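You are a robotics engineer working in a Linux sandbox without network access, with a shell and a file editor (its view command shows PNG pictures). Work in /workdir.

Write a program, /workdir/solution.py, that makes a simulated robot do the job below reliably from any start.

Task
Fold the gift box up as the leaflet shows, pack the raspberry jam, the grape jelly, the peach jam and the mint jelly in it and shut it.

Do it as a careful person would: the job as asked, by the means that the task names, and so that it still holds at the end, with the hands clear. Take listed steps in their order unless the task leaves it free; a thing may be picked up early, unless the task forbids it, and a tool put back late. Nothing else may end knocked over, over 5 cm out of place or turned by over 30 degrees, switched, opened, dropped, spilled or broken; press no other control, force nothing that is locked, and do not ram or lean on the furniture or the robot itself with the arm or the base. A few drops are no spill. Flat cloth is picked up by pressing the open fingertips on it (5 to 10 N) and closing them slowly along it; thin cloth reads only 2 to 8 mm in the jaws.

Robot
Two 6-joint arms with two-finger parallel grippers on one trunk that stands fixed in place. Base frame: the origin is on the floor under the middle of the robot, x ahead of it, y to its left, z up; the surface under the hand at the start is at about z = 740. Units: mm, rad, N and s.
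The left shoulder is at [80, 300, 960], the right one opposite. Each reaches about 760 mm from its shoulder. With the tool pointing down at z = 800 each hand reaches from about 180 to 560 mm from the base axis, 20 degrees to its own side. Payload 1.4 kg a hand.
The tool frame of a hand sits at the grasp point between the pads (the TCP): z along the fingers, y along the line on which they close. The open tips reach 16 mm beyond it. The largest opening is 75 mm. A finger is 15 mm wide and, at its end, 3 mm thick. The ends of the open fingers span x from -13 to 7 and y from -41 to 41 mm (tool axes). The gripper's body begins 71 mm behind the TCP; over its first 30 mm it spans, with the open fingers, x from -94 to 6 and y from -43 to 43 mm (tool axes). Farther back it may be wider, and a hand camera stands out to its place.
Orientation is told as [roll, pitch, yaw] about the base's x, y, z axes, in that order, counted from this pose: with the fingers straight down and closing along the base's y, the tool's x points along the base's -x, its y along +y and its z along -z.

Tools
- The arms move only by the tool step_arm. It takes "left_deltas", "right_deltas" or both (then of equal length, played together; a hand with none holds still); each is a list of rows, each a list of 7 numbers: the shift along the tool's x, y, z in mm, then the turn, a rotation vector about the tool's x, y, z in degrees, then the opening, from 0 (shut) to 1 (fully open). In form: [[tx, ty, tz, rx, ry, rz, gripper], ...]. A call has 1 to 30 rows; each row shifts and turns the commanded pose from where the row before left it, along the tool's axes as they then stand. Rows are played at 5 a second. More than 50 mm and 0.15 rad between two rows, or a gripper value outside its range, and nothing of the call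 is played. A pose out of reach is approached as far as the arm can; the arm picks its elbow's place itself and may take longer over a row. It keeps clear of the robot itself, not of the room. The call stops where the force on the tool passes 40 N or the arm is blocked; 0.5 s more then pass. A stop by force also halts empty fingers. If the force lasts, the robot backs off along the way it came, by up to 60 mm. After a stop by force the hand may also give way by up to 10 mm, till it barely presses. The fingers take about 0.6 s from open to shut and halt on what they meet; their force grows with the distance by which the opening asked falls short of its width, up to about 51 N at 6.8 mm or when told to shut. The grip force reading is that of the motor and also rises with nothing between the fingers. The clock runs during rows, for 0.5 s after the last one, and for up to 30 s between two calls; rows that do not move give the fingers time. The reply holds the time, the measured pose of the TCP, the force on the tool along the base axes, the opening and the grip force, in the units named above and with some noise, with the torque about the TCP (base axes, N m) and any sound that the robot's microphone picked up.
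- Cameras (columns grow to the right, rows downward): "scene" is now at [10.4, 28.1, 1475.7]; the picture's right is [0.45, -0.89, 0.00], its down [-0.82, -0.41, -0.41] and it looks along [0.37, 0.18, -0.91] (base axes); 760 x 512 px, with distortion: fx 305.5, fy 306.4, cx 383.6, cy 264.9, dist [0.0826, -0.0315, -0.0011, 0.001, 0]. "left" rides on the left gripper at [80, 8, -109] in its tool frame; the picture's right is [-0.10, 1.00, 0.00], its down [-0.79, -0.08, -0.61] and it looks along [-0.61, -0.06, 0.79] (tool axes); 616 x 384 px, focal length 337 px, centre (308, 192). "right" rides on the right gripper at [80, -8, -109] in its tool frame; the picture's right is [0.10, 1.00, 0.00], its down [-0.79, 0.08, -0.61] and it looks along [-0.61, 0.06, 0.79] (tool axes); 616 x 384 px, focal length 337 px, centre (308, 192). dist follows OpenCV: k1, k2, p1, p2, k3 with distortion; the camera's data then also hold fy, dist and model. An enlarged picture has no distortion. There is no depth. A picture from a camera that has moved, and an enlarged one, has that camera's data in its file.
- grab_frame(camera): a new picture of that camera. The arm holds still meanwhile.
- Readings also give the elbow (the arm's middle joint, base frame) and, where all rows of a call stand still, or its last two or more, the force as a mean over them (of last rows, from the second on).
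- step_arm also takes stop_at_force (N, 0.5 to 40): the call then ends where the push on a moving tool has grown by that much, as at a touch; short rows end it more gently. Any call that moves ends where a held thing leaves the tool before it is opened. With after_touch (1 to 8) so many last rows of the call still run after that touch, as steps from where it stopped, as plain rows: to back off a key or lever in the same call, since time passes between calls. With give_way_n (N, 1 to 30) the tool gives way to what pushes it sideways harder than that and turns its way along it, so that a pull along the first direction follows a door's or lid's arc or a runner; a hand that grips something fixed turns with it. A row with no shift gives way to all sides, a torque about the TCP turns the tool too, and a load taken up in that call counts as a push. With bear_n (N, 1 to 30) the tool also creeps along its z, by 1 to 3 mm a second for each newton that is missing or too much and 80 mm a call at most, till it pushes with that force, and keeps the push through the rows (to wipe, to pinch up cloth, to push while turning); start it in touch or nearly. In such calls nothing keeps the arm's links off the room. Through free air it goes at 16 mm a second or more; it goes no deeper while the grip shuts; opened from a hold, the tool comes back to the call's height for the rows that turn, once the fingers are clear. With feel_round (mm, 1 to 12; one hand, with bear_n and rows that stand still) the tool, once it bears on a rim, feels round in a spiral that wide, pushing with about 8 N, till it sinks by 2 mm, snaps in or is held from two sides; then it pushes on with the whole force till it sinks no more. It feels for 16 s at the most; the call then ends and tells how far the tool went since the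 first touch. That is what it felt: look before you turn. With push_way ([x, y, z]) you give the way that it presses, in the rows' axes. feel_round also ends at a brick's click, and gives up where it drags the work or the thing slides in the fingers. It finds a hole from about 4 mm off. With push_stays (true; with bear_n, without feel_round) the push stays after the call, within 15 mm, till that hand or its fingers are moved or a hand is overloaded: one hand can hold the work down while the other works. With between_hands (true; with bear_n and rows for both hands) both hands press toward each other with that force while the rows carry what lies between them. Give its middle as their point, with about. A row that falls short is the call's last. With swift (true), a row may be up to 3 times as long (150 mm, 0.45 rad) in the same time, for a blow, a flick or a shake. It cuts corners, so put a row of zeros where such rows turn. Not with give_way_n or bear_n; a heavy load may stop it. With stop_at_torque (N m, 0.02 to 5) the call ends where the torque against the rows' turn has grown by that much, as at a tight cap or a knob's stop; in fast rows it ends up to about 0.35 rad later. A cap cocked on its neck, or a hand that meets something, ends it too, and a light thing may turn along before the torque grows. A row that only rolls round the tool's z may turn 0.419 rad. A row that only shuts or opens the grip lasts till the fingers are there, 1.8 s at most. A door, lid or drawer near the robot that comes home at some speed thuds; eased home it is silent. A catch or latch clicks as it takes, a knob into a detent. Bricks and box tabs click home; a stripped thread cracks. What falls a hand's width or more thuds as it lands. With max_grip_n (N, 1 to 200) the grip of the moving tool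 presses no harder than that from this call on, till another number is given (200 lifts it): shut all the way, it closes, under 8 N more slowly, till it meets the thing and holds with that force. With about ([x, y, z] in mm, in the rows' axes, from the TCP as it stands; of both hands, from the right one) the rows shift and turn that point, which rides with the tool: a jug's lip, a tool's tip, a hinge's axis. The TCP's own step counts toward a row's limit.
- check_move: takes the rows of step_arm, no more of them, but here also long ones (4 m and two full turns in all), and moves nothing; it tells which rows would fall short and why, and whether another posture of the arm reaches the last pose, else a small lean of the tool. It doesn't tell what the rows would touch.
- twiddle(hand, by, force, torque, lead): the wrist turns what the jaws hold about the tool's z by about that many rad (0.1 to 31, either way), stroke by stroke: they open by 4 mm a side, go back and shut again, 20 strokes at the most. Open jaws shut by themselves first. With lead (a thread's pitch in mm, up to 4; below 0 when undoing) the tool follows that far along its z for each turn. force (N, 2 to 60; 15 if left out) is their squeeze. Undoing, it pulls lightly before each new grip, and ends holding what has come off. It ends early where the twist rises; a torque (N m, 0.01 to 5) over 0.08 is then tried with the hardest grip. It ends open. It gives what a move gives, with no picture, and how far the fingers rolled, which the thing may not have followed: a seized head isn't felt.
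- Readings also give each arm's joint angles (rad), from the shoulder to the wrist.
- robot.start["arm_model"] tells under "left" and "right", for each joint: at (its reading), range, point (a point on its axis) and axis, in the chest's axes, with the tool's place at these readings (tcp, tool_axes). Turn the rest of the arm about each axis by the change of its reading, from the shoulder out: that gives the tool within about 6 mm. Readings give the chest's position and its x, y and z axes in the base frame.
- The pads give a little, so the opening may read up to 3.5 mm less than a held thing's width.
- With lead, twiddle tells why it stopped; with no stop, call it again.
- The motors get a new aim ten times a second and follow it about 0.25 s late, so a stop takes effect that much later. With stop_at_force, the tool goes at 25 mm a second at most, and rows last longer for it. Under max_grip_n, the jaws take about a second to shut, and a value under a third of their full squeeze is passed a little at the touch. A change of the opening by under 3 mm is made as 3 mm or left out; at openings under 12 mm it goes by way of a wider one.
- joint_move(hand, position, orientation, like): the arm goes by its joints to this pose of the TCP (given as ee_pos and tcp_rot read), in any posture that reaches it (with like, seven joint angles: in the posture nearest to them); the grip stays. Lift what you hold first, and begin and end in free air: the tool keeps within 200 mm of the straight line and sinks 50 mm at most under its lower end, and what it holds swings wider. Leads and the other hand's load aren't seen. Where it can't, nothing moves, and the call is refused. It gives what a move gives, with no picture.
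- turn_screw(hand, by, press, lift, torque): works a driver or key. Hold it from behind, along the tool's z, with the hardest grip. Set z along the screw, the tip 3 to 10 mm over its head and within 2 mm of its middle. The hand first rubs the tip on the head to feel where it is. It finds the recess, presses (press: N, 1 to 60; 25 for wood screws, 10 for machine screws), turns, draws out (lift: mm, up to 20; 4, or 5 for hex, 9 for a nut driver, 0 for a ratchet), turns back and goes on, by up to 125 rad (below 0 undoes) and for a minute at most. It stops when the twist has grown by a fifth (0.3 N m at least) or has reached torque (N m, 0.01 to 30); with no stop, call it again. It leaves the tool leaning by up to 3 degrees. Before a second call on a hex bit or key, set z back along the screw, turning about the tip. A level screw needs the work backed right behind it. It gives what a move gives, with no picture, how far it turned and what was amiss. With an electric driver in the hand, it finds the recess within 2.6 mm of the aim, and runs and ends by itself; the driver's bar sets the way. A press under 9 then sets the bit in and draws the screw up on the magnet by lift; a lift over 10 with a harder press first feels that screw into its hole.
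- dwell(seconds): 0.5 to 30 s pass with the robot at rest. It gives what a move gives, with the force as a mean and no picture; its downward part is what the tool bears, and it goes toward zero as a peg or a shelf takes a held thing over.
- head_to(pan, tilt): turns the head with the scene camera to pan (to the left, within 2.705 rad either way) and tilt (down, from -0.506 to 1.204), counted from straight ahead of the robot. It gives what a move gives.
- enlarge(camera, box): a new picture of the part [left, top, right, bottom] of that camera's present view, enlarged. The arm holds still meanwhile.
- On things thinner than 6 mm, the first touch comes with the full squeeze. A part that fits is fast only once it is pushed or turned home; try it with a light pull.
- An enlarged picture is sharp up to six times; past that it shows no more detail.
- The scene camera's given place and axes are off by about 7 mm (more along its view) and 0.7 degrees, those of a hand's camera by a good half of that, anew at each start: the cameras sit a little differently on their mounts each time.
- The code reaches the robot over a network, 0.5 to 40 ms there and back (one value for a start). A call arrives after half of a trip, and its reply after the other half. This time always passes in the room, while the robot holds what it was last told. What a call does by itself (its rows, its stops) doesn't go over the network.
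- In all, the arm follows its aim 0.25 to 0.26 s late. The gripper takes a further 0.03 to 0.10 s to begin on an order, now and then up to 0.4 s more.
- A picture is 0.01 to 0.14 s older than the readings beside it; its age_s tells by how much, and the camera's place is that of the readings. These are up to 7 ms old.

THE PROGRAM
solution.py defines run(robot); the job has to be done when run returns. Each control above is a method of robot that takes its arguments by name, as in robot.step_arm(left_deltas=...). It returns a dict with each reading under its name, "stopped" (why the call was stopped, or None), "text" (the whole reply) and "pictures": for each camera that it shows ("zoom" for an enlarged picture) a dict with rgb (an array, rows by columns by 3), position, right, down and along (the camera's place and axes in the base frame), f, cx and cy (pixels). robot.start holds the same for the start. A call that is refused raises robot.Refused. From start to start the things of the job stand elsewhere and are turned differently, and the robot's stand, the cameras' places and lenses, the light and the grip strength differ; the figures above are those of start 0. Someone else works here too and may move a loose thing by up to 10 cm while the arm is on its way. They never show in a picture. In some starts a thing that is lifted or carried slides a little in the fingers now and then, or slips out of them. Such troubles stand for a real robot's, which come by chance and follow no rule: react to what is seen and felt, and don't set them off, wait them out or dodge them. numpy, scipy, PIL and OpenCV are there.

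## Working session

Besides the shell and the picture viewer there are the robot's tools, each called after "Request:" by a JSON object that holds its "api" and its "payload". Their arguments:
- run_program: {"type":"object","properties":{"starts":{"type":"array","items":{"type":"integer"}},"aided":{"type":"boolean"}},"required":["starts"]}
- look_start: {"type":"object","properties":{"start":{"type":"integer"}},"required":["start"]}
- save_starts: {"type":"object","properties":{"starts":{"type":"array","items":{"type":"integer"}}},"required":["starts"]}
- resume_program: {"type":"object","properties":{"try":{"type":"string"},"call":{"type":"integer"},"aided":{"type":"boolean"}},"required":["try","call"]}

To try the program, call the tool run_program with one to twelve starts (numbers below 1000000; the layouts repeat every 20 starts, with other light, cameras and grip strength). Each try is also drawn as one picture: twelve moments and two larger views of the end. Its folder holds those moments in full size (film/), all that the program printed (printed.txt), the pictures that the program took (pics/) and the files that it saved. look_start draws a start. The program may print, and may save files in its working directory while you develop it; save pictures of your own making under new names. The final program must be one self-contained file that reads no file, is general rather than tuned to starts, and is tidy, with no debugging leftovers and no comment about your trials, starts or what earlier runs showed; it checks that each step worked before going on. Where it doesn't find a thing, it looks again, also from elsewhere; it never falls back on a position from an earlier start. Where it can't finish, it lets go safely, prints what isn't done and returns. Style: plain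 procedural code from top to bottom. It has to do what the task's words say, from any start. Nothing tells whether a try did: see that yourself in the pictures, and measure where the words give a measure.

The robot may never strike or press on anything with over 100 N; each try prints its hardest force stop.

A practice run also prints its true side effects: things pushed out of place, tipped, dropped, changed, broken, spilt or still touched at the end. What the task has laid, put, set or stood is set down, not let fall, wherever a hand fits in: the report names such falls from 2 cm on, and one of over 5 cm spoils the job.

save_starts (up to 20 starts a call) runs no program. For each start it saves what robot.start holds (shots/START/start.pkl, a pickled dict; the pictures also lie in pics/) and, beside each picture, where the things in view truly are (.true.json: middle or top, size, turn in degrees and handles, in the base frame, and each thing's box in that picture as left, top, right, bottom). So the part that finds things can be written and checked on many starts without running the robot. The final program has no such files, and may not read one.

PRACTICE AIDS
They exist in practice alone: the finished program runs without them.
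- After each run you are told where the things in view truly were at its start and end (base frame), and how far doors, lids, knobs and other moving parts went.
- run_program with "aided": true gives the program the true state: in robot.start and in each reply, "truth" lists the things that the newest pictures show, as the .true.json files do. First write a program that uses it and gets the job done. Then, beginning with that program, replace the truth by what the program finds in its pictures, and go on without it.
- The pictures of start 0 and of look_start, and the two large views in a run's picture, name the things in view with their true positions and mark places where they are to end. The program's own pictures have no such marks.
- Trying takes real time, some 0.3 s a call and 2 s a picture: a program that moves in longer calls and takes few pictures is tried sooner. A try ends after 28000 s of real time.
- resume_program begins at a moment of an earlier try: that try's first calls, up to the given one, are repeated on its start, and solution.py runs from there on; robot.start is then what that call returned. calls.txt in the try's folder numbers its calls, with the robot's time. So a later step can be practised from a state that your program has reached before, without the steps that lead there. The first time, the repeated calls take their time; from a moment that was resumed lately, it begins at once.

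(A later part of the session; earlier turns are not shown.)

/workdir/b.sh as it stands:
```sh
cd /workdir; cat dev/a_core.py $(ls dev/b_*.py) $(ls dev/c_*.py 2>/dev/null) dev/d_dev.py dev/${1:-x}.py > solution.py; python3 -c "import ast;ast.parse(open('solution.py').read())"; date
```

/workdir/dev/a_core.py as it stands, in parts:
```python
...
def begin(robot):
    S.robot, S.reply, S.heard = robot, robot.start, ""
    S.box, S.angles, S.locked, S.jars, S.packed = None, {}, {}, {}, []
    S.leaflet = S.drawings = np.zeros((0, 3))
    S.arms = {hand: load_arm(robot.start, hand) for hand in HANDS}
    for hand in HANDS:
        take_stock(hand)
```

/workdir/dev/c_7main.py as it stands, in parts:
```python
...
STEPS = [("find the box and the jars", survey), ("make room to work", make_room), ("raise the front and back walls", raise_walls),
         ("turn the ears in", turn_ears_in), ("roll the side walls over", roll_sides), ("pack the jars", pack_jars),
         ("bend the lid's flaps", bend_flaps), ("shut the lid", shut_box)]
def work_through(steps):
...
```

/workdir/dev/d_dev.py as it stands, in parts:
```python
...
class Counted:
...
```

```bash
cd /workdir && cat dev/c_0box.py dev/c_0look.py dev/c_1way.py
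```

```text
# ---------------------------------------------------------------- the box

def mirrored(half):
    return half + [(x, -y) for x, y in half[::-1]]


def spread_over(outline, step=12):
    """Points on the flat blank along an outline and inside it."""
    corners = np.array(outline, np.float32)
    xs, ys = (np.arange(low + step / 2, high, step) for low, high in zip(corners.min(0), corners.max(0)))
    inside = [(x, y) for x in xs for y in ys if cv2.pointPolygonTest(corners, (float(x), float(y)), False) > 0]
    points = np.vstack([along_outline(corners, step)[0], corners, *inside])
    return np.c_[points, np.full(len(points), CARD / 2)]


def make_panels():
    """Each panel's parent, a point and the axis of its crease, and its outline on the flat blank."""
    notch = [(-95.8, 0.1), (-96.6, 4), (-98.8, 7.4), (-102.2, 9.7), (-106.2, 10.5)]
    corner = [(185.8, 108), (224, 108), (234, 105.5), (241, 99), (244.5, 90), (245, 84)]
    panels = {
        "floor": (None, (41.5, 0), (0, 1), mirrored([(-41.5, 123.3), (41.5, 123.3)])),
        "front": ("floor", (-41.5, 0), (0, 1), mirrored(notch + [(-106.2, 120), (-41.5, 120)])),
        "back": ("floor", (41.5, 0), (0, -1), mirrored([(41.5, 120), (106.2, 120)])),
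        "lid": ("back", (106.2, 0), (0, -1), mirrored([(106.2, 112), (185.8, 112)])),
        "tuck": ("lid", (185.8, 0), (0, -1), mirrored(corner))}
    ear = [(45, 120), (45, 154), (48.8, 157.5), (88.8, 157.5), (104, 132.5), (104.5, 120)]
    wing = [(109, 112), (109, 121.3), (112.5, 131), (120, 143.5), (131, 156), (142.5, 168.5), (160.5, 168.5), (180, 113.3),
            (180, 112)]
    inner = [(39.5, 195.1), (36.3, 258.3), (9, 258.3), (8, 261.3)]
    for hand, side in SIDE.items():
        for name, parent, crease, outline in (
                ("front ear", "front", 120, [(-x, y) for x, y in ear]),
                ("back ear", "back", 120, ear),
                ("wing", "lid", 112, wing),
                ("outer", "floor", 123.3, [(-43.3, 123.3), (-43.3, 188.3), (43.3, 188.3), (43.3, 123.3)]),
                ("top", hand + " outer", 188.3, [(-39.5, 188.3), (-39.5, 195.1), (39.5, 195.1), (39.5, 188.3)]),
                ("inner", hand + " top", 195.1, inner + [(-x, y) for x, y in inner[::-1]])):
            panels[hand + " " + name] = (parent, (0, side * crease), (side, 0), [(x, side * y) for x, y in outline])
    return {name: SimpleNamespace(parent=parent, point=np.r_[point, CARD / 2], axis=np.r_[axis, 0.0],
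                                  outline=np.array(outline, float), grid=spread_over(outline))
            for name, (parent, point, axis, outline) in panels.items()}


PANELS = make_panels()


def panel_frames(angles):
    """For each panel, the pose that takes its points from the flat blank to the box folded by these angles."""
    frames = {None: np.eye(4)}
    for name, panel in PANELS.items():
        axes = turn(panel.axis * np.radians(angles.get(name, 0)))
        frames[name] = frames[panel.parent] @ pose(axes, panel.point - axes @ panel.point)
    return frames


def tool_axes(yaw=0, lean_y=0, lean_x=0):
    """Fingers down, turned by yaw, then leant so that the tips point toward the box's +y and +x by these angles."""
    return rot_x(lean_y) @ rot_y(-lean_x) @ rot_z(yaw) @ DOWN


def at(axes, place, point=TIP):
    """The pose with these axes that puts a point of the tool at a place, all in the box's frame."""
    return S.box @ pose(axes, np.asarray(place, float) - axes @ np.asarray(point, float))


# ---------------------------------------------------------------- the box in pictures

MAP_MIDDLE = 270


def make_blank_map():
    """The flat blank with a pixel to the mm: which panel lies there, or -1."""
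    chart = np.full((2 * MAP_MIDDLE, 2 * MAP_MIDDLE), -1, np.int32)
    for index, panel in enumerate(PANELS.values()):
        cv2.fillPoly(chart, [np.int32((panel.outline[:, ::-1] + MAP_MIDDLE) * 16)], index, shift=4)
    return chart


BLANK_MAP = make_blank_map()


def panel_at(points):
    cells = np.clip(points[..., :2] + MAP_MIDDLE + 0.5, 0, 2 * MAP_MIDDLE - 1).astype(int)
    return BLANK_MAP[cells[..., 0], cells[..., 1]]


def make_cut_edges():
    """Points along the blank's cut edges, the outward direction at each, and the panel it belongs to."""
    rows = []
    for index, panel in enumerate(PANELS.values()):
        points, normals = along_outline(panel.outline, 3.0)
        normals = normals * -np.sign(cv2.contourArea(np.float32(panel.outline), True))
        rows += [[*point, CARD / 2, *normal, 0, index] for point, normal in zip(points, normals) if panel_at(point + normal) < 0]
    rows = np.array(rows)
    return rows[:, :3], rows[:, 3:6], rows[:, 6].astype(int)


CUTS, CUT_NORMALS, CUT_PANELS = make_cut_edges()
FACES = [(index, np.c_[panel.outline, np.full(len(panel.outline), z)])
         for index, panel in enumerate(PANELS.values()) for z in (0, CARD)]
FACE_CORNERS = np.vstack([corners for _, corners in FACES])
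FACE_PANELS = np.concatenate([[index] * len(corners) for index, corners in FACES])
FACE_ENDS = np.cumsum([len(corners) for _, corners in FACES])[:-1]


def box_clues(picture):
    """How much each pixel looks like card, and like one of its cut edges, where the flutes show as dashes.

    The card that is drawn on the leaflet doesn't count.
    """
    rgb = cv2.GaussianBlur(picture["rgb"].astype(np.float32), (0, 0), 0.6)
    red = redness(picture)
    white = (rgb[..., 2] > 0.8 * rgb[..., 0]) & (red > -0.06)
    dy, dx = np.gradient(np.log(rgb[..., 0] + 15))
    xx, xy, yy = (cv2.GaussianBlur(product, (0, 0), 1.3) for product in (dx * dx, dx * dy, dy * dy))
    dashes = np.minimum(np.sqrt(np.maximum((xx + yy) / 2 - np.hypot((xx - yy) / 2, xy), 0)) / 0.1, 1)
    dashes[cv2.morphologyEx(cv2.erode(np.uint8(white), np.ones((3, 3))), cv2.MORPH_DILATE, np.ones((13, 13))) > 0] = 0.15
    most = np.ones(red.shape, np.float32)
    for u, v in np.clip(project(picture, picture["at"], S.drawings), -1e4, 1e4):
        cv2.circle(most, (int(u), int(v)), int(picture["f"] / 50), 0, -1)
    return np.where(white, -1, np.clip((red + 0.03) / 0.12, -1, most)).astype(np.float32), dashes


def box_match(picture, clues, place, angles):
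    """How well the box, placed (x, y, yaw) and folded like that, explains a picture: by its outline and its cut edges."""
    card, dashes = clues
    frames = flat_pose(*place) @ np.array(list(panel_frames(angles).values())[1:])
    axes, origins, camera = frames[:, :3, :3], frames[:, :3, 3], picture["at"]
    corners = np.einsum("nij,nj->ni", axes[FACE_PANELS], FACE_CORNERS) + origins[FACE_PANELS]
    shape = np.zeros(card.shape, np.uint8)
    for face in np.split(np.int32((project(picture, camera, corners) - 0.5) * 16), FACE_ENDS):
        cv2.fillPoly(shape, [face], 1, shift=4)
    points = np.einsum("nij,nj->ni", axes[CUT_PANELS], CUTS) + origins[CUT_PANELS]
    rays = unit(camera[:3, 3] - points)
    facing = (np.einsum("nij,nj->ni", axes[CUT_PANELS], CUT_NORMALS) * rays).sum(1)
    points, rays, facing = (values[facing > 0.3] for values in (points, rays, facing))
    starts, ways = (points - origins[:, None]) @ axes, rays @ axes
    lengths = (CARD / 2 - starts[..., 2]) / (ways[..., 2] + 1e-9)
    hidden = ((panel_at(starts + lengths[..., None] * ways) == np.arange(len(PANELS))[:, None]) & (lengths > 2)).any(0)
    edges = (facing * (sample(dashes, project(picture, camera, points)) - 0.2))[~hidden].sum()
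    pixel = np.linalg.norm(camera[:3, 3] - origins[0]) / picture["f"]
    return cv2.mean(card, shape)[0] * cv2.countNonZero(shape) * pixel ** 2 + 40 * edges


def climb(merit, values, ways, steps):
    """Raise the merit by going one way at a time, in ever smaller steps."""
    best = merit(values)
    for step in steps:
        for _ in range(6):
            before = best
            for way in ways:
                for change in (step * way, -step * way):
                    while (score := merit(values + change)) > best:
                        values, best = values + change, score
            if best == before:
                break
    return values


def fit_box(picture, names):
    """The box's place and angles in a picture. The named creases may stand anyhow, the others about as last known."""
    clues = box_clues(picture)
    free = [name for name in PANELS if name not in ("floor", *S.locked)
            and (name in names or S.angles.get(name, 0) > 5 or name == "lid" and "back" in S.locked)]
    known = np.array([*S.box[:2, 3], yaw_of(S.box)] + [S.angles.get(name, 0) for name in free])
    doubt = np.array([0, 0, 0] + [0.3 if name in names else 2.0 for name in free])
    unit_ways = dict(zip(["x", "y", "yaw"] + free, np.eye(len(known))))
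    slide = [unit_ways["x"], unit_ways["y"], 0.3 * unit_ways["yaw"]]
    x, front, back = (unit_ways.get(name, np.zeros(len(known))) for name in ("x", "front", "back"))
    together = [x - 0.9 * front, x + 0.33 * back, x - 0.9 * front + 0.33 * back, back - 0.7 * front - 0.5 * x]
    ways = slide + ([] if "back" in S.locked else together) + [1.5 * unit_ways[name] for name in free]

    def angles_of(values):
        angles = dict(zip(free, values[3:]), **S.locked)
        for hand in HANDS:
            if angles.get(hand + " outer", 0) > 78:
                angles.update({hand + " top": 83, hand + " inner": 97})
        return {**angles, "floor": angles["back"] if 0 < angles.get("back", 0) < 45 else 0}

    def merit(values):
        return (box_match(picture, clues, values[:3], angles_of(values)) - doubt @ np.abs(values - known)
                - 100 * np.clip(-values[3:], 0, None).sum())

    results = []
    for seed in (None, 50, 12)[:3 if names else 1]:
        values = np.where([seed is not None and name in names for name in unit_ways], seed or 0, known)
        for steps in ((24, 8, 3), (2,)):
            values = climb(merit, values, slide, steps)
            for name in (name for name in (*names, "front", "back", "lid", "tuck") if name in free):
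                way = unit_ways[name]
                values = max([values] + [values + (angle - values @ way) * way for angle in np.arange(0, 126, 2.5)], key=merit)
            values = climb(merit, values, ways, (2, 1))
        results.append(values)
    values = climb(merit, max(results, key=merit), ways, (0.4,))
    return flat_pose(*values[:3]), angles_of(values)


def box_points(angles=None):
    """Points all over the box, in the room's frame."""
    frames = panel_frames(S.angles if angles is None else angles)
    return np.vstack([carry(S.box @ frames[name], panel.grid) for name, panel in PANELS.items()])


def look(*names):
    """Park the hands and see where the box is and how it is folded."""
    park(*HANDS)
    for _ in range(3):
        points = np.vstack([box_points(), box_points({**S.angles, **dict.fromkeys(names, 0)})])
        picture = scene_picture(np.vstack([points + [35, 35, 0], points - [35, 35, 0]]))
        guess = (S.box, dict(S.angles))  # dev
        before, (S.box, S.angles) = S.box, fit_box(picture, names)
        log_look(picture, guess, names)  # dev
        if apart(before, S.box)[0] < 25:
            return


# ---------------------------------------------------------------- ways through free air

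# The hand as balls (x, y, z, radius in the tool's frame); a finger's y counts from its pad.
HAND_BALLS = np.array([[-20, 20, -72, 30], [-20, -20, -72, 30], [-68, 20, -72, 30], [-68, -20, -72, 30],
                       [-44, 0, -115, 34], [-44, 0, -160, 40], [80, 0, -120, 28], [30, 0, -126, 14]], float)
FINGER_BALLS = np.array([[0, 1, 10, 8], [-6, 3, -6, 13], [-14, 5, -24, 20], [-22, 9, -46, 26], [-62, 10, -52, 24]], float)
HAND_CORNERS = np.array([[x, side * y, z] for side in (1, -1) for x, y, z in (
    (0, 41, 16), (6, 63, -71), (-72, 63, -71), (84, 8, -109))], float)
PLATE_FRONT, PLATE_TOP = 162.0, 864.0
MARGIN = 22.0
DETOURS = [None, (0, 0), (50, 0), (0, 90), (110, 0), (50, 90), (180, 0), (110, 90), (0, 180), (110, 180)]


def arm_balls(hand, frame, gap, joints):
    """Middles and radii of balls that cover the hand, the wrist and the forearm."""
    tool, points, axes = chain(S.arms[hand], joints)
    finger = FINGER_BALLS + [0, gap / 2, 0, 0]
    balls = np.vstack([HAND_BALLS, finger, finger * [1, -1, 1, 1]])
    limb = [points[4] - 40 * axes[4], points[4], *np.linspace(points[3], points[2], 6)]
    return (np.vstack([carry(frame, balls[:, :3]), carry(frame @ inverse(tool), limb)]),
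            np.r_[balls[:, 3], 38, 40, [44] * 6])


def obstacles():
    """Points on the leaflet, on the box and on the jars that stand outside it."""
    points = [[0, 0, 0], S.leaflet]
    if S.box is not None:
        points.append(box_points())
    points += [circle(JAR_WIDTH / 2, 12) + [x, y, TABLE + z] for x, y in S.jars.values() for z in (20, JAR_HEIGHT)]
    return np.vstack(points)


def trunk_room(hand, joints):
    """How far the hand is from the plate that the arms stand on, as the robot itself reckons it."""
    x, _, z = carry(chain(S.arms[hand], joints)[0], HAND_CORNERS).T
    return np.maximum(x - PLATE_FRONT, z - PLATE_TOP).min()


def ease(hand, joints):
    """How far (rad) the arm is from its limits, its elbow from straight or folded up, and its hand from the trunk."""
    limits = S.arms[hand].limits
    return min(*(joints - limits[:, 0]), *(limits[:, 1] - joints), joints[2] - 0.35, 2.5 - joints[2], trunk_room(hand, joints) / 150)


def reach(hand, frame):
    """The joints for a pose, and their ease, which is negative where the arm can't get there."""
    joints, miss = joints_for(S.arms[hand], frame, S.arms[hand].zero * [0, 1, 1, 1, 1, 0])
    return joints, ease(hand, joints) - miss / 10


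def detour(hand, target, way):
    """Poses to the target, a row apart: straight, or by way of points that lie higher and farther out."""
    arm = S.arms[hand]
    start, end = arm.aim[:3, 3], target[:3, 3]
    final = reach(hand, target)[0]
    shares = np.linspace(0, 1, 13)[:, None]
    axes = [true_pose(arm, joints)[:3, :3] for joints in arm.joints + shares * (final - arm.joints)]
    axes[0], axes[-1] = arm.aim[:3, :3], target[:3, :3]
    places = start + shares * (end - start)
    if way is not None:
        places = places + [0, SIDE[hand] * way[1], 0]
        places[:, 2] = max(start[2], end[2]) + way[0]
    fine = [arm.aim] + [pose(*pair) for pair in zip(axes, places)] + [target]
    lengths = np.cumsum([0] + [max(np.divide(apart(a, b), (42, 7.5))) + 1e-9 for a, b in zip(fine, fine[1:])])
    marks = np.interp(np.linspace(0, lengths[-1], int(lengths[-1]) + 2)[1:-1], lengths, np.arange(len(fine)))
    return [between(fine[int(mark)], fine[int(mark) + 1], mark % 1) for mark in marks] + [target]


def swing(hand, target, gap, things):
    """Rows along the shortest of a few ways that keeps clear of the things, or else along the clearest."""
    arm, best = S.arms[hand], (np.inf, None)
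    for way in DETOURS:
        frames, joints, cost = detour(hand, target, way), arm.joints, 0.0
        for frame in frames[:-1]:
            joints, miss = joints_for(arm, frame, joints)
            middles, radii = arm_balls(hand, frame, max(gap, arm.gap), joints)
            if arm.load:
                middles, radii = np.vstack([middles, carry(frame, TIP)]), np.r_[radii, 36]
            room = np.minimum(things.query(middles)[0], middles[:, 2] - TABLE) - radii
            cost += max(MARGIN - room.min(), 0) ** 2 + 20 * max(miss - 1, 0) + 2000 * max(-ease(hand, joints), 0)
        best = min(best, (cost + 8 * len(frames), frames), key=lambda pair: pair[0])
        if cost < 30:
            break
    if best[0] - 8 * len(best[1]) > 400: log("tight way", hand, best[0], len(best[1]))  # dev
    return [(frame, gap, np.zeros(6)) for frame in best[1]]


def fly(targets, gap=None):
    """Take hands through free air to their targets {hand: pose}."""
    paths = {}
    for hand, target in targets.items():
        points = [obstacles()]
        if other(hand) not in targets:
            middles, radii = arm_balls(other(hand), tool_now(other(hand)), FULL_GAP, read_joints(other(hand)))
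            points += [middles + radii[:, None] * way for way in np.vstack([np.eye(3), -np.eye(3)])]
        paths[hand] = swing(hand, target, S.arms[hand].gap if gap is None else gap, cKDTree(np.vstack(points)))
    play(paths)
    for hand in targets:
        if apart(S.arms[hand].sent, read_pose(hand))[0] > 4:
            take_stock(hand)
            go(hand, targets[hand])


def put_back(hand):
    """Lower the jar that a hand still holds onto the place where it was taken from."""
    here, grip = tool_now(hand, True), S.arms[hand].taken_from
    go(hand, here, to(raised(here, max(TABLE + 120 - here[2, 3], 0)), pace=12))
    fly({hand: raised(grip, 60)})
    go(hand, to(raised(grip, 6), pace=15), to(raised(grip, -2), pace=4))


def let_go():
    """Stand jars down, drop all pushes, open the hands a little, draw them back along their fingers and park them."""
    for hand, arm in S.arms.items():
        if arm.load and gap_now(hand) > 30:
            with suppress(Trouble):
                put_back(hand)
        arm.load = None
    low = {hand: tool_now(hand, True) for hand in HANDS if tool_now(hand)[2, 3] < TABLE + 205}
    for stage in range(3 if low else 0):
        stations = {hand: (to(here), to(gap=min(gap_now(hand) + 20, FULL_GAP)), to(backed(here, 70), pace=12))[stage]
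                    for hand, here in low.items()}
        with suppress(Trouble):
            play({hand: line(hand, [station, to()]) for hand, station in stations.items()}, **({"max_grip_n": 200} if stage == 2 else {}))
    for hand in HANDS:
        with suppress(Trouble):
            park(hand)
```

```bash
cd /workdir && cat dev/c_2jars.py dev/c_5lid.py dev/c_7main.py
```

```text
# ---------------------------------------------------------------- handling the jars

PACK_LEAN = 40
JAR_SQUEEZE = 25
# For each jar in turn: where along the box it is lowered in, and where it is then set down.
SLOTS = [(58, 75), (8, 27), (-40, -18), (-71, -68)]
# What the blank and the hands need of the table (x from, x to, y from, y to) round the flat and the standing box.
FLAT_ROOM = [(-170, 285, -215, 215), (-85, 135, -305, 320), (125, 315, -305, 0)]
STANDING_ROOM = [(-200, 188, -300, 300), (-200, 116, -435, 435)]


def jar_grip(place, yaw, lean):
    """The pose that holds a jar standing at a place of the table."""
    axes = tool_axes(0, 0, lean)
    return flat_pose(place[0], place[1], yaw) @ pose(axes, [lean / 10, 0, 29] - axes @ TIP)


def best_grips(hand, name, places, leans):
    """Poses of one yaw and lean that hold the jar at each of these places, with the most ease and room."""
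    jars = S.jars
    S.jars = {each: place for each, place in jars.items() if each != name}
    things = cKDTree(obstacles())
    S.jars = jars

    def merit(grip):
        joints, margin = reach(hand, grip)
        middles, radii = arm_balls(hand, grip, FULL_GAP, joints)
        room = (things.query(middles)[0] - radii).min()
        return min(margin, reach(hand, raised(grip, 60))[1], room / 60, 0.4) - 0.001 * abs(yaw_of(grip @ pose(DOWN)))

    return max(([jar_grip(place, yaw, lean) for place in places] for yaw in range(-90, 91, 15) for lean in leans),
               key=lambda grips: min(merit(grip) for grip in grips))


def sight_jar(hand, name):
    """Check a jar's place with the hand's camera. Returns how far it stands from where it was thought to be.

    From low down a lid's ring can be lost in glare, so right at that place its label alone will do.
    """
    before, picture = S.jars[name], hand_picture(hand)
    labels = [tuple(place[:2]) for place in spot_discs(picture, before, 50) if np.linalg.norm(place[:2] - before) < 14]
    seen = spot_lids(picture, before, 150).get(name, labels[0] if labels else None)
    log("sight", name[0], v3(before), v3(seen) if seen else None)
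    if seen is None:
        raise Trouble("the " + name + " isn't where it was")
    S.jars[name] = seen
    return np.subtract(seen, before)


def pick_jar(hand, name, leans, goal=None):
    """Go to a jar, keeping it in sight, and take hold of it. Returns the grip."""
    for _ in range(4):
        grip = best_grips(hand, name, [S.jars[name]] + ([goal] if goal else []), leans)[0]
        fly({hand: raised(backed(grip, 30), 40)}, FULL_GAP)
        shift = sight_jar(hand, name)
        if np.linalg.norm(shift) > 15:
            continue
        grip = pose(place=[*shift, 0]) @ grip
        go(hand, to(raised(backed(grip, 15), 18), pace=15))
        shift = sight_jar(hand, name)
        if np.linalg.norm(shift) < 6:
            break
        go(hand, raised(grip, 60))
    else:
        raise Trouble("the " + name + " doesn't stay in place")
    grip = pose(place=[*shift, 0]) @ grip
    go(hand, to(raised(grip, -2), pace=10))
    go(hand, to(gap=0), max_grip_n=JAR_SQUEEZE)
    st(hand, "jar")
    if not 36 < gap_now(hand) < 47:
        raise Trouble("the " + name + " isn't in the hand")
    del S.jars[name]
    S.arms[hand].load, S.arms[hand].taken_from = name, grip
    return grip


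def release_jar(hand, gap):
    if gap_now(hand) < 30:
        raise Trouble("the " + S.arms[hand].load + " slipped out of the hand")
    S.arms[hand].load = None
    go(hand, to(gap=gap), to(), max_grip_n=200)


def in_the_way(places, flat_goal):
    """Which of these places the blank or the hands will need."""
    points = np.c_[places, np.full(len(places), TABLE)]
    needed = np.zeros(len(points), bool)
    for frame, zones in ((flat_goal, FLAT_ROOM), (standing_goal(), STANDING_ROOM)):
        x, y, _ = carry(inverse(frame), points).T
        for x0, x1, y0, y1 in zones:
            needed |= (x0 < x) & (x < x1) & (y0 < y) & (y < y1)
    blank = np.vstack([panel.grid for panel in PANELS.values()])
    swept = np.vstack([carry(between(S.box, flat_goal, share), blank) for share in np.linspace(0, 1, 12)])
    return needed | (cKDTree(swept).query(points)[0] < JAR_WIDTH / 2 + 14)


def free_place(hand, name, flat_goal):
    """The nearest place of bare table where this jar is out of the way, and whether it can go there at table height."""
    start = np.array(S.jars[name])
    others = np.array([place for each, place in S.jars.items() if each != name] + [(0, 0)])
    places = np.array([(x, SIDE[hand] * y) for x in range(300, 621, 10) for y in range(220, 521, 10)], float)
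    rings = np.c_[places, np.full(len(places), TABLE)][:, None] + np.vstack([circle(20, 8), circle(42, 16)])
    bare = sample(redness(S.wide), project(S.wide, S.wide["at"], rings)) < -0.04
    usable = (bare | (np.linalg.norm(rings[..., :2] - start, axis=2) < 65)).all(1)
    for shift in circle(12, 6):
        usable &= ~in_the_way(places + shift[:2], flat_goal)
    usable &= cKDTree(others).query(places)[0] > 90
    usable &= cKDTree(np.vstack([S.leaflet, [0, 0, 0]])[:, :2]).query(places)[0] > 80
    ways = start + np.linspace(0.15, 1, 18)[:, None, None] * (places - start)
    clear = cKDTree(others).query(ways)[0].min(0) > 62
    costs = np.linalg.norm(places - start, axis=1) + 150 * ~clear + 0.6 * np.abs(places[:, 0] - 500)
    if not usable.any():
        raise Trouble("there is no room to stand the " + name + " aside")
    best = np.where(usable, costs, np.inf).argmin()
    return tuple(places[best]), clear[best]


def jars_in_the_way(flat_goal):
    names = sorted(S.jars, key=lambda name: -np.hypot(S.jars[name][0] - 300, S.jars[name][1]))
    return [name for name in names if in_the_way([S.jars[name]], flat_goal)[0]]


def stand_aside(name, flat_goal):
    hand = "left" if S.jars[name][1] > 0 else "right"
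    goal, clear = free_place(hand, name, flat_goal)
    log("aside", name[0], v3(S.jars[name]), v3(goal), clear)
    place, grip = S.jars[name], pick_jar(hand, name, (0, 20, 40), goal)
    middle = carry(grip, TIP)
    there = pose(place=[*(goal - middle[:2]), 0]) @ grip
    height = 10 if clear and np.linalg.norm(middle[:2] - place) < 20 else 58
    go(hand, to(raised(grip, height), pace=15), to(raised(there, height), pace=20), to(raised(there, 6), pace=15),
       to(raised(there, -2), pace=4))
    release_jar(hand, FULL_GAP)
    S.jars[name] = goal
    go(hand, to(raised(there, 30), pace=12), raised(there, 70))


def pack_jar(name):
    lower, y = SLOTS[len(S.packed)]
    hand = "left" if S.jars[name][1] > 0 else "right"
    axes = tool_axes(0, 0, PACK_LEAN)
    grip = pick_jar(hand, name, [PACK_LEAN])
    go(hand, to(raised(grip, 60), pace=20))
    fly({hand: at(axes, (-30, lower, 112))})
    go(hand, at(axes, (-6, lower, 108)), at(axes, (6, lower, 76)), to(at(axes, (12, lower, 37)), pace=12))
    go(hand, to(at(axes, (12, y, 36)), pace=8), to(at(axes, (12, y, 30)), pace=4))
    st(hand, "set")
    release_jar(hand, 47)
    go(hand, to(at(axes, (6, y, 60)), pace=12), at(axes, (-20, y, 100)))


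def see_packed():
    """Note which jars stand in the box."""
    picture = scene_picture(carry(S.box, [[x, y, 45] for x in (-70, 70) for y in (-150, 150)]))
    seen = spot_lids(picture, S.box[:2, 3], 150, TABLE + CARD + JAR_HEIGHT)
    inside = {name: carry(inverse(S.box), [*place, TABLE]) for name, place in seen.items()}
    log("packed", {name[0]: v3(place[:2]) for name, place in inside.items()})
    S.packed = [name for name, (x, y, _) in inside.items() if abs(x) < 30 and abs(y) < 100]


# ---------------------------------------------------------------- the lid

def flap_station(axes, name, angle, spot, lid=0, slack=0):
    """The front fingertip on a spot of one of the lid's flaps, and the other finger behind the lid."""
    frames = panel_frames({"back": 90, "lid": lid, name: angle})
    tip = carry(frames[name], [*spot, 0])
    depth = carry(inverse(frames["lid"]), tip)[2] / abs(frames["lid"][:3, 2] @ axes[:, 1])
    gap = min(depth + slack, FULL_GAP)
    point = pad_end(-np.sign(axes[0, 1]), gap, 3)
    return to(at(axes, tip, point), gap, point=point)


def tuck_station(hand, tuck, slack, reach, lid, tilt=0):
    side = SIDE[hand]
    axes = rot_y(-tilt) @ tool_axes(-90 * side, -30 * side)
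    return flap_station(axes, "tuck", tuck, (185.8 + reach, 10 * side), lid, slack)


def wing_station(hand, wing, slack):
    side = SIDE[hand]
    return flap_station(tool_axes(-90 * side, -62 * side), hand + " wing", wing, (149, side * 154), 0, slack)


def tuck_grip(hand, y, lean, tuck=0, lid=0, pitch=None, gap=CARD):
    """The pose that has the back fingertip on the tuck flap, with the fingers along the flap unless a pitch is given."""
    side = SIDE[hand]
    spot = carry(panel_frames({"back": 90, "lid": lid, "tuck": tuck})["tuck"], [185.8 + 39, y * side, 0])
    axes = rot_y(-(lid + tuck if pitch is None else pitch)) @ tool_axes(-90 * side, -lean * side)
    return at(axes, spot, pad_end(side, gap))


def hold_tuck(hand, y, lean):
    """Pinch the upright tuck flap and press the box to the table by it."""
    grip = tuck_grip(hand, y, lean)
    fly({hand: backed(grip, 40)}, 60)
    go(hand, to(grip, pace=15), to(gap=0), max_grip_n=200)
    go(hand, to(grip, push=[0, 0, -10]))
    st(hand, "tuck held")


def fold_wing(hand):
    """With the box held by the other hand, sweep a wing forward and squeeze it toward the lid."""
    holder = other(hand)
    hold_tuck(holder, 20, 28)
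    first = wing_station(hand, -40, FULL_GAP).frame
    fly({hand: backed(first, 45)}, FULL_GAP)
    go(hand, first)
    snap("wing", (60, 70), (20, 120 * SIDE[hand]))
    steps = [(angle, FULL_GAP) for angle in (-10, 15, 40, 68, 95)] + [(118, 20), (125, 2), (140, 0), (150, 0), (157, 0)]
    follow(hand, [wing_station(hand, *step) for step in steps])
    wait(3)
    last = wing_station(hand, 85, FULL_GAP)
    go(hand, wing_station(hand, 135, 0), wing_station(hand, 115, 15), last, pace=15)
    go(hand, backed(last.frame, 50))
    S.angles[hand + " wing"] = 92
    grip = tool_now(holder, True)
    go(holder, grip, to(gap=50), backed(grip, 45))


def fold_tuck():
    """Bend the tuck flap forward in a pinch, and then on with the back fingertip."""
    hand, y, lean = "left", -55, 40

    def station(tuck, pitch, gap, push=None):
        return to(tuck_grip(hand, y, lean, tuck, 3, pitch, gap), gap, push, pad_end(SIDE[hand], gap))

    hold_tuck(hand, y, lean)
    snap("tuck", (60, 60), (20, 60))
    for tuck in (20, 40, 58, 72):
        go(hand, to(tuck_grip(hand, y, lean, tuck, 3), push=[1.5, 0, -8]), pace=12)
        st(hand, "rot")
    for step in ((76, 74, 13), (86, 70, 18), (96, 66, 24), (106, 64, 30), (116, 64, 36)):
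        go(hand, station(*step, [2.5, 0, -8]), pace=8)
        st(hand, "on", pad_end(SIDE[hand], step[2]))
    wait(2)
    go(hand, station(95, 64, 36), station(75, 64, 36), station(58, 60, 36), pace=12)
    go(hand, backed(station(58, 60, 36).frame, 45))
    S.angles["tuck"] = 60


def lid_station(hand, lid, tilt, gap, force):
    """The back fingertip on the lid."""
    side = SIDE[hand]
    point = pad_end(side, gap, 3)
    spot = carry(panel_frames({"back": 90, "lid": lid})["lid"], [106.2 + 58, 10 * side, 0])
    return to(at(rot_y(-tilt) @ tool_axes(-90 * side, -30 * side), spot, point), gap, [-0.15 * force, 0, -force], point)


def lead_tuck_in(hand):
    """Squeeze the tuck flap toward the lid and bring both down, so that the flap goes in behind the front wall."""
    start = max(S.angles.get("lid", 0), 2)
    first = tuck_station(hand, S.angles["tuck"] - 10, FULL_GAP, 46, start, 0.55 * start)
    fly({hand: backed(first.frame, 40)}, FULL_GAP)
    go(hand, first)
    snap("lid", (60, 60), (0, -80))
    follow(hand, [tuck_station(hand, *step, start + 2, 0.55 * start)
                  for step in ((75, FULL_GAP, 46), (98, FULL_GAP, 44), (114, 12, 41), (120, 0, 38 - start / 6))], most=30)
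    follow(hand, [tuck_station(hand, 120, 0, 38 - lid / 6, lid, 0.55 * lid) for lid in (12, 16, 22, 30, 38, 45, 51, 57, 62)
                  if lid > start + 4], most=30)


def shut_lid():
    hand, lid = "left", S.angles.get("lid", 0)
    if lid < 52:
        lead_tuck_in(hand)
        steps = [(67, 24, 30, 6), (73, 11, 31, 7), (79, 0, 33, 8)]
    else:
        first = lid_station(hand, lid - 10, -8, 38, 0).frame
        fly({hand: raised(first, 40)}, 38)
        go(hand, first)
        steps = [(angle, -8, 38, 8) for angle in (67, 73, 79) if angle > lid]
    for step in steps + [(85, -8, 38, 10), (90, -10, 40, 14)]:
        go(hand, lid_station(hand, *step), pace=8)
        st(hand, "home", pad_end(SIDE[hand], step[2], 3))
    wait(3)
    lift_off(hand)
    S.angles.update(lid=90, tuck=90)


def look_at_lid():
    """From above, a lid that is ajar looks much like a shut one, so a hand's camera looks from the side too."""
    expected = {name: S.angles.get(name, 0) for name in ("lid", "tuck")}
    look(*expected)
    fly({"left": at(tool_axes(-90, -25), (10, 250, 55))}, FULL_GAP)
    S.angles.update(expected)
    picture = hand_picture("left")
    guess = (S.box, dict(S.angles))  # dev
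    seen = fit_box(picture, tuple(expected))[1]
    S.angles.update({name: seen[name] for name in expected})
    log_look(picture, guess, tuple(expected))  # dev
    park("left")


# ---------------------------------------------------------------- the job

def achieve(what, done, action, check, tries=3):
    """Act and look at the result till it is as it should be."""
    for attempt in range(tries + 1):
        if done():
            return
        if attempt == tries:
            raise Trouble("couldn't " + what)
        log("=====", what, attempt)
        try:
            action()
            park(*HANDS)
        except Trouble as reason:
            log("TROUBLE", str(reason)[:120])
            let_go()
        check()
        save_state(what.replace(" ", "_") + str(attempt))


def placed(goal, distance, angle):
    return max(apart(S.box, goal) / np.array([distance, angle])) < 1


def within(name, low, high):
    return low < S.angles.get(name, 0) < high


def centre_box():
    goal = standing_goal()
    achieve("slide the box into reach", lambda: placed(goal, 13, 4), lambda: slide_box(goal), look)


def make_room():
    calibrate(VIEWS[:5])
    goal = flat_goal()

    def clear_table():
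        for name in jars_in_the_way(goal):
            park(other("left" if S.jars[name][1] > 0 else "right"))
            stand_aside(name, goal)

    find_jars()
    achieve("stand the jars aside", lambda: not jars_in_the_way(goal), clear_table, find_jars, 4)
    find_blank()
    achieve("slide the blank into reach", lambda: placed(goal, 18, 4.5) and room_astride(S.box) > 6,
            lambda: drag_blank(goal), find_blank, 4)
    calibrate(VIEWS)
    save_state("cal")


def raise_walls():
    achieve("raise the front wall", lambda: within("front", 62, 105), fold_front_wall, lambda: look("front"), 9)
    goal = flat_goal()
    achieve("slide the blank straight", lambda: placed(goal, 18, 4), lambda: slide_box(goal), look)
    achieve("raise the back wall", lambda: within("back", 62, 105), fold_back_wall, lambda: look("back"))


def turn_ears_in():
    for hand in HANDS[::-1]:
        centre_box()
        achieve("turn the " + hand + " ears in", lambda: not open_ears(hand), lambda: fold_ears(hand),
                lambda: look(hand + " front ear", hand + " back ear"))


def lock_side(hand):
    parts = [hand + " outer", hand + " top", hand + " inner"]

    def stands():
        return within(parts[0], 80, 100)

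    def roll_and_press():
        if not stands() or "click" not in S.heard:
            centre_box()
            roll_side(hand)
            look(*parts)
        if stands():
            press_rim(hand)

    S.heard = ""
    achieve("lock the " + hand + " side wall", lambda: stands() and "click" in S.heard, roll_and_press, lambda: look(*parts), 4)


def roll_sides():
    for hand in HANDS[::-1]:
        lock_side(hand)
    S.locked = dict.fromkeys(["front"] + [hand + part for hand in HANDS for part in (" front ear", " outer")], 90)
    centre_box()
    achieve("set the back wall upright", lambda: within("back", 85, 95), lock_back_wall, lambda: look("back"))
    S.locked.update(dict.fromkeys(["back", "left back ear", "right back ear"], 90))


def pack_jars():
    def check():
        look()
        see_packed()
        find_jars()

    def pack(name):
        if name not in S.jars:
            raise Trouble("the " + name + " isn't to be seen")
        pack_jar(name)

    find_jars()
    for name in FLAVOURS:
        centre_box()
        achieve("pack the " + name, lambda: name in S.packed, lambda: pack(name), check, 4)


def bend_flaps():
    for hand in HANDS:
        centre_box()
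        achieve("bend the " + hand + " wing", lambda: within(hand + " wing", 82, 110), lambda: fold_wing(hand),
                lambda: look(hand + " wing"))
    centre_box()
    achieve("bend the tuck flap", lambda: within("tuck", 40, 110), fold_tuck, lambda: look("tuck"))


def shut_box():
    centre_box()
    achieve("shut the lid", lambda: within("lid", 87, 140) and within("tuck", 78, 130), shut_lid, look_at_lid)


STEPS = [("find the box and the jars", survey), ("make room to work", make_room), ("raise the front and back walls", raise_walls),
         ("turn the ears in", turn_ears_in), ("roll the side walls over", roll_sides), ("pack the jars", pack_jars),
         ("bend the lid's flaps", bend_flaps), ("shut the lid", shut_box)]


def work_through(steps):
    for index, (_, step) in enumerate(steps):
        try:
            step()
        except (Trouble, S.robot.Refused) as reason:
            let_go()
            print("Stopped:", reason)
            print("Not done:", "; ".join(name for name, _ in steps[index:]))
            return
    print("The box is folded, packed and shut.")
```

```bash
cd /workdir && cat dev/d_dev.py; cat r.sh l.sh k.sh f.sh; cat dev/ed.py
```

```text
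import pickle, time, os
np.set_printoptions(precision=1, suppress=True, linewidth=200)
def log(*a):
    s = "%6.1f " % S.reply["t"] + " ".join(("%.1f" % x if isinstance(x, float) else str(x)) for x in a)
    with open("log.txt", "a") as f: f.write(s + "\n")
class Counted:
    def __init__(s, robot, n=0): s._r = robot; s.n = n; s.start = robot.start; s.Refused = robot.Refused
    def __getattr__(s, k):
        f = getattr(s._r, k)
        def g(*a, **kw):
            s.n += 1; return f(*a, **kw)
        return g
def save_state(name):
    d = {k: v for k, v in vars(S).items() if k not in ("robot",)}; d["calls"] = S.robot.n
    pickle.dump(d, open(name + ".pkl", "wb"))
    log("SAVED", name, "call", S.robot.n)
def load_state(robot, path):
    vars(S).update(pickle.load(open("/workdir/runs/" + path + ".pkl", "rb"))); S.robot = Counted(robot, S.calls)
    if not hasattr(S, "locked"): S.locked = {}; S.drawings = S.leaflet[sample(redness(S.wide), project(S.wide, S.wide["at"], S.leaflet)) > 0.12]
    for a in S.arms.values(): a.load = getattr(a, "load", None)
    if not hasattr(S, "gains"): S.gains = {c: colour_gains({"rgb": cv2.imread("/workdir/runs/%s/pics/000_%s.png" % (path.split("/")[0], c))[..., ::-1]}) for c in ("scene", *HANDS)}
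def reuse(robot, path):
    """take an earlier calibration of the same start"""
    begin(Counted(robot)); old = pickle.load(open("/workdir/runs/" + path + ".pkl", "rb"))
    for k in ("box", "scene_error", "wide"): setattr(S, k, old[k])
    for h in HANDS:
        for k in ("fit", "eye"): setattr(S.arms[h], k, getattr(old["arms"][h], k))
        take_stock(h)
    S.robot.head_to(pan=0.0, tilt=1.12); S.angles = {}
def short(n):
    n = n.replace("gift box ", "").replace("wall top", "top").replace(" wall", "").replace("lid wing", "wing").replace(" flap", "")
    return n
def abbr(n): return "".join(w[0].upper() for w in n.split()) if " " in n else n
def truth_angles(): return {short(x["name"]): x["now"] for x in S.reply.get("truth", []) if "now" in x}
def tr(tag=""):
    b = [x for x in S.reply.get("truth", []) if x["name"] == "gift box"]
    log(tag, "TRUTH", (b[0]["centre"], b[0]["yaw"], b[0]["tilt"]) if b else "", ang())
SEEN = {}
def ang(*names):
    return " ".join("%s=%.0f" % (abbr(k), v) for k, v in sorted(truth_angles().items()) if k in names or not names and abs(v - SEEN.get(k, 0)) > 1.4 and SEEN.update({k: v}) is None)
def heard():
    s = [l for l in S.reply["text"].split("\n") if not l.startswith(("t:", "left_", "right_", "chest", "head", "left joints", "right joints", "stop"))]
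    return " | ".join(x[:80] for x in s if x.strip())
def v3(v): return ','.join('%d' % round(x) for x in v)
def st(h, tag="", point=TIP):
    B = inverse(S.box); now = where(h, point); aim = carry(B @ S.arms[h].aim, point)
    log(tag, h[0], v3(now), "e", v3(aim - now), "F", v3(felt(h)), "g%.0f" % gap_now(h), ang(), bx(), heard())
LASTBOX = [None]
def bx():
    b = [x for x in S.reply.get("truth", []) if x["name"] == "gift box"]
    if not b: return ""
    now = np.array([*b[0]["centre"][:2], (b[0]["yaw"] + 180) % 180 - 90])
    if LASTBOX[0] is not None and np.abs(now - LASTBOX[0]).max() < 2: return ""
    LASTBOX[0] = now; return "BOX " + v3(now)
def snap(tag="", r=(170, 260), c=(40, 0)):
    scene_picture(carry(S.box, [[c[0] + x, c[1] + y, 30] for x in (-r[0], r[0]) for y in (-r[1], r[1])])); tr(tag)
def cs(a): return np.cos(np.radians(a)), np.sin(np.radians(a))
def sync(tag=""):
    """box pose and angles from the truth"""
    snap(tag); t = {x["name"]: x for x in S.reply["truth"]}; S.angles.update(truth_angles())
    if "gift box" not in t: return log("no box in truth")
    b = t["gift box"]
    yaws = [b["yaw"] + 90 if b["yaw"] < 0 else b["yaw"] - 90]
    for n in ("gift box front wall", "gift box back wall"):
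        if n in t: yaws.append(np.degrees(np.arctan(-t[n]["axis"][0] / t[n]["axis"][1])))
    S.box = flat_pose(b["centre"][0], b["centre"][1], np.mean(yaws))
def true_jars():
    for x in S.reply["truth"]:
        if x["name"][-3:] in ("jam", "lly") and x["name"][0] in S.jars: S.jars[x["name"][0]] = tuple(x["centre"][:2])
def jars_now():
    log([(x["name"][:5], v3(carry(inverse(S.box), x["centre"]))) for x in S.reply["truth"] if x["name"][-3:] in ("jam", "lly")])
VERBOSE = False

def log_look(picture, guess, names):
    A = truth_angles(); b = [x for x in S.reply.get("truth", []) if x["name"] == "gift box"]
    box = flat_pose(*b[0]["centre"][:2], (b[0]["yaw"] + 180) % 180 - 90) if b else S.box
    pickle.dump(dict(picture=picture, guess=guess, names=names, box=box, angles=dict(S.angles), seen=A), open("look_%04d.pkl" % S.robot.n, "wb"))
    log("LOOK", v3([*S.box[:2, 3], yaw_of(S.box)]), "true", v3([*box[:2, 3], yaw_of(box)]), " ".join("%s=%.0f%s" % (abbr(k), v, "(%.0f)" % A[k] if k in A else "") for k, v in S.angles.items()
        if k in names or v and k in ("floor", "front", "back", "lid", "tuck") or k in A and abs(A[k] - v) > 8))


def peek(hand):
    h = other(hand); side = SIDE[hand]
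    fly({h: at(tool_axes(90 * side, 22 * side), (-2, side * 30, 85))}, FULL_GAP)
    p = hand_picture(h); u, v = project(p, p["at"], carry(S.box, [0, 115 * side, 5]))
    note(S.robot.enlarge(camera=h, box=[int(u - 48), int(v - 30), int(u + 48), int(v + 30)])); tr("peek")

def tab(hand, tag=""):
    A = truth_angles(); names = [hand + " " + n for n in ("outer", "top", "inner")]
    if not all(n in A for n in names): return log(tag, "tab unseen", list(A))
    p = carry(panel_frames({n: A[n] for n in names})[names[2]], [0, 261.3 * SIDE[hand], 1.5])
    log(tag, "tab y %.2f z %.2f" % (abs(p[1]), p[2]), "top %.1f" % A[names[1]], "hand", v3(where(hand)), "F", v3(felt(hand)), "g%.1f" % gap_now(hand), "N%.0f" % S.reply[hand + "_grip_force"], heard())

def auto_state(robot, name):
    import glob
    for f in sorted(glob.glob("/workdir/runs/*/%s.pkl" % name))[::-1]:
        r = pickle.load(open(f, "rb"))["reply"]
        if abs(r["t"] - robot.start["t"]) < 1.5 and np.allclose(r["left_joint angles"], robot.start["left_joint angles"], atol=0.004) and np.allclose(r["right_joint angles"], robot.start["right_joint angles"], atol=0.004):
            load_state(robot, f[14:-4]); return log("state", f)
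    raise RuntimeError("no state")
# r.sh prefix : one-screen digest of a batch
cd /workdir; date +%T
for d in runs/$1_*; do echo "## $d t=$(tail -n 1 $d/log.txt | awk '{print $1}') $(tail -n 2 $d/printed.txt | cut -c1-140 | tr '\n' '|')"
grep -E "===== .* [1-9]$|TROUBLE|STOP|ENDED|tight|MISS" $d/log.txt | grep -v "left the tool" | sed 's/  */ /g; s/stopped in row//; s/the force on the tool passed its limit at//; s/(the readings.*//; s/out of reach, approached as far as the arm can//; s/=====/again:/; s/MISS \([a-z]*\).*/MISS \1/' | cut -c1-${2:-110} | awk '{k=$2 $3 $4 $5} k!=p{print} {p=k}' | head -${3:-14}; done
cd /workdir; d=$(ls -d runs/* | tail -1); date +%T; echo $d; cut -c1-${1:-230} $d/log.txt; tail -n 5 $d/printed.txt; tail -1 $d/calls.txt
# key lines of the newest N runs
cd /workdir; date +%T
for d in $(ls -d runs/* | tail -${1:-1}); do echo "## $d $(tail -n 2 $d/printed.txt | cut -c1-160 | tr '\n' '|')"; grep -E "${2:-=====|LOOK|TROUBLE|STOP|ENDED|clicked|packed|tight|MISS}" $d/log.txt | grep -v "left the tool" | cut -c1-${3:-150} | sed 's/  */ /g'; done
# f.sh run t0 t1 [width] : a stretch of a run's log
grep -v SAVED /workdir/runs/$1/log.txt | awk -v a=$2 -v b=$3 '$1>=a && $1<=b' | cut -c1-${4:-130} | sed 's/  */ /g; s/stopped in row//; s/: the held thing left.*/ slip/'
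def sub(f,old,new):
    f='/workdir/dev/'+f; s=open(f).read(); assert old in s,(f,old[:60]); open(f,'w').write(s.replace(old,new))
def block(f,a,b,new):
    f='/workdir/dev/'+f; s=open(f).read(); i=s.index(a); j=s.index(b,i) if b else len(s); open(f,'w').write(s[:i]+new+s[j:])
```

```bash
cd /workdir && cat > dev/x.py <<'E'
def run(robot):
    begin(Counted(robot))
    work_through(STEPS)
E
sh b.sh; sh r.sh 059 100 9; grep -n "back wall" runs/059_start50/log.txt runs/059_start43/log.txt runs/059_start47/log.txt | grep "=====" 
```

```text
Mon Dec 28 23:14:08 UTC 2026
23:14:08
## runs/059_start41 t=899.4 The box is folded, packed and shut.|
 210.6 again: raise the front wall 1
## runs/059_start43 t=971.1 The box is folded, packed and shut.|
 187.1 again: raise the front wall 1
 198.4 STOP  2 (left hand):  40 N 
 198.4 TROUBLE  2 (left hand):  40 N 
 209.2 again: raise the front wall 2
 342.2 again: raise the back wall 1
 457.7 STOP  5 (right hand):  40 N 
 764.1 again: bend the left wing 1
## runs/059_start44 t=857.0 The box is folded, packed and shut.|
 183.8 again: raise the front wall 1
## runs/059_start45 t=756.9 Stopped: couldn't pack the peach jam|Not done: pack the jars; bend the lid's flaps; shut the lid|
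 185.0 again: raise the front wall 1
 369.9 STOP  5 (left hand):  40 N 
 484.4 STOP right hand : row 1 (row 1: the arm would meet the other arm; short by 16.0 mm and 0.035 
 495.7 TROUBLE right hand : row 1 (row 1: the arm would meet the other arm; short by 44.0
 506.6 again: lock the right side wall 1
 531.4 STOP right hand : row 1 (row 1: the arm would meet the other arm; short by 11.0 mm and 0.035 
 536.7 STOP  3 (right hand):  42 N 
 536.7 TROUBLE  3 (right hand):  42 N 
 537.4 STOP left hand : row 1 (row 1: the arm would meet the other arm; short by 5.0 mm and 0.017 ra
## runs/059_start46 t=858.6 The box is folded, packed and shut.|
 113.2 again: slide the blank into reach 1
 208.1 again: raise the front wall 1
## runs/059_start47 t=908.0 The box is folded, packed and shut.|
 32.0 STOP right hand : row 11 (row 11: the arm would meet the robot's body; short by 4.0 mm and 0.0
 98.7 again: slide the blank into reach 1
 192.9 again: raise the front wall 1
 322.1 again: raise the back wall 1
 648.9 TROUBLE the peach jam isn't where it was
 654.5 again: pack the peach jam 1
## runs/059_start49 t=871.2 The box is folded, packed and shut.|
 187.2 again: raise the front wall 1
## runs/059_start50 t=423.6 Stopped: couldn't raise the back wall|Not done: raise the front and back walls; turn the ears in; roll the side walls over; pack the jars; bend the lid's flaps; shut the lid|
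 14.8 STOP left hand : row 9 (row 9: the arm would meet the robot's body; short by 8.0 mm and 0.07 r
 182.5 STOP  2 (right hand):  40 N 
 182.5 TROUBLE  2 (right hand):  40 N 
 191.8 again: raise the front wall 1
 319.3 again: raise the back wall 1
## runs/059_start52 t=936.4 The box is folded, packed and shut.|
 219.3 again: raise the front wall 1
 734.1 again: bend the left wing 1
## runs/059_start53 t=851.0 The box is folded, packed and shut.|
 183.4 again: raise the front wall 1
 241.2 STOP  2 (right hand):  40 N 
 241.2 TROUBLE  2 (right hand):  40 N 
 243.3 MISS left
## runs/059_start55 t=879.0 The box is folded, packed and shut.|
 175.4 again: raise the front wall 1
 232.4 STOP  2 (left hand):  40 N 
 232.4 TROUBLE  2 (left hand):  40 N 
 234.3 MISS right
 243.3 again: raise the front wall 4
 417.9 STOP  5 (right hand):  40 N 
## runs/059_start56 t=903.2 The box is folded, packed and shut.|
 100.9 again: slide the blank into reach 1
 205.1 again: raise the front wall 1
 260.3 STOP  3 (right hand):  40 N 
 260.3 TROUBLE  3 (right hand):  40 N 
 262.4 MISS left
 534.9 STOP left hand : row 1 (row 1: the arm would meet the other arm; short by 6.0 mm and 0.017 ra
 814.6 again: shut the lid 1
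runs/059_start50/log.txt:108: 256.8 ===== raise the back wall 0
runs/059_start50/log.txt:134: 319.3 ===== raise the back wall 1
runs/059_start50/log.txt:161: 381.9 ===== raise the back wall 2
runs/059_start43/log.txt:114: 278.8 ===== raise the back wall 0
runs/059_start43/log.txt:140: 342.2 ===== raise the back wall 1
runs/059_start43/log.txt:260: 611.9 ===== set the back wall upright 0
runs/059_start47/log.txt:112: 259.2 ===== raise the back wall 0
runs/059_start47/log.txt:138: 322.1 ===== raise the back wall 1
runs/059_start47/log.txt:250: 573.0 ===== set the back wall upright 0
```

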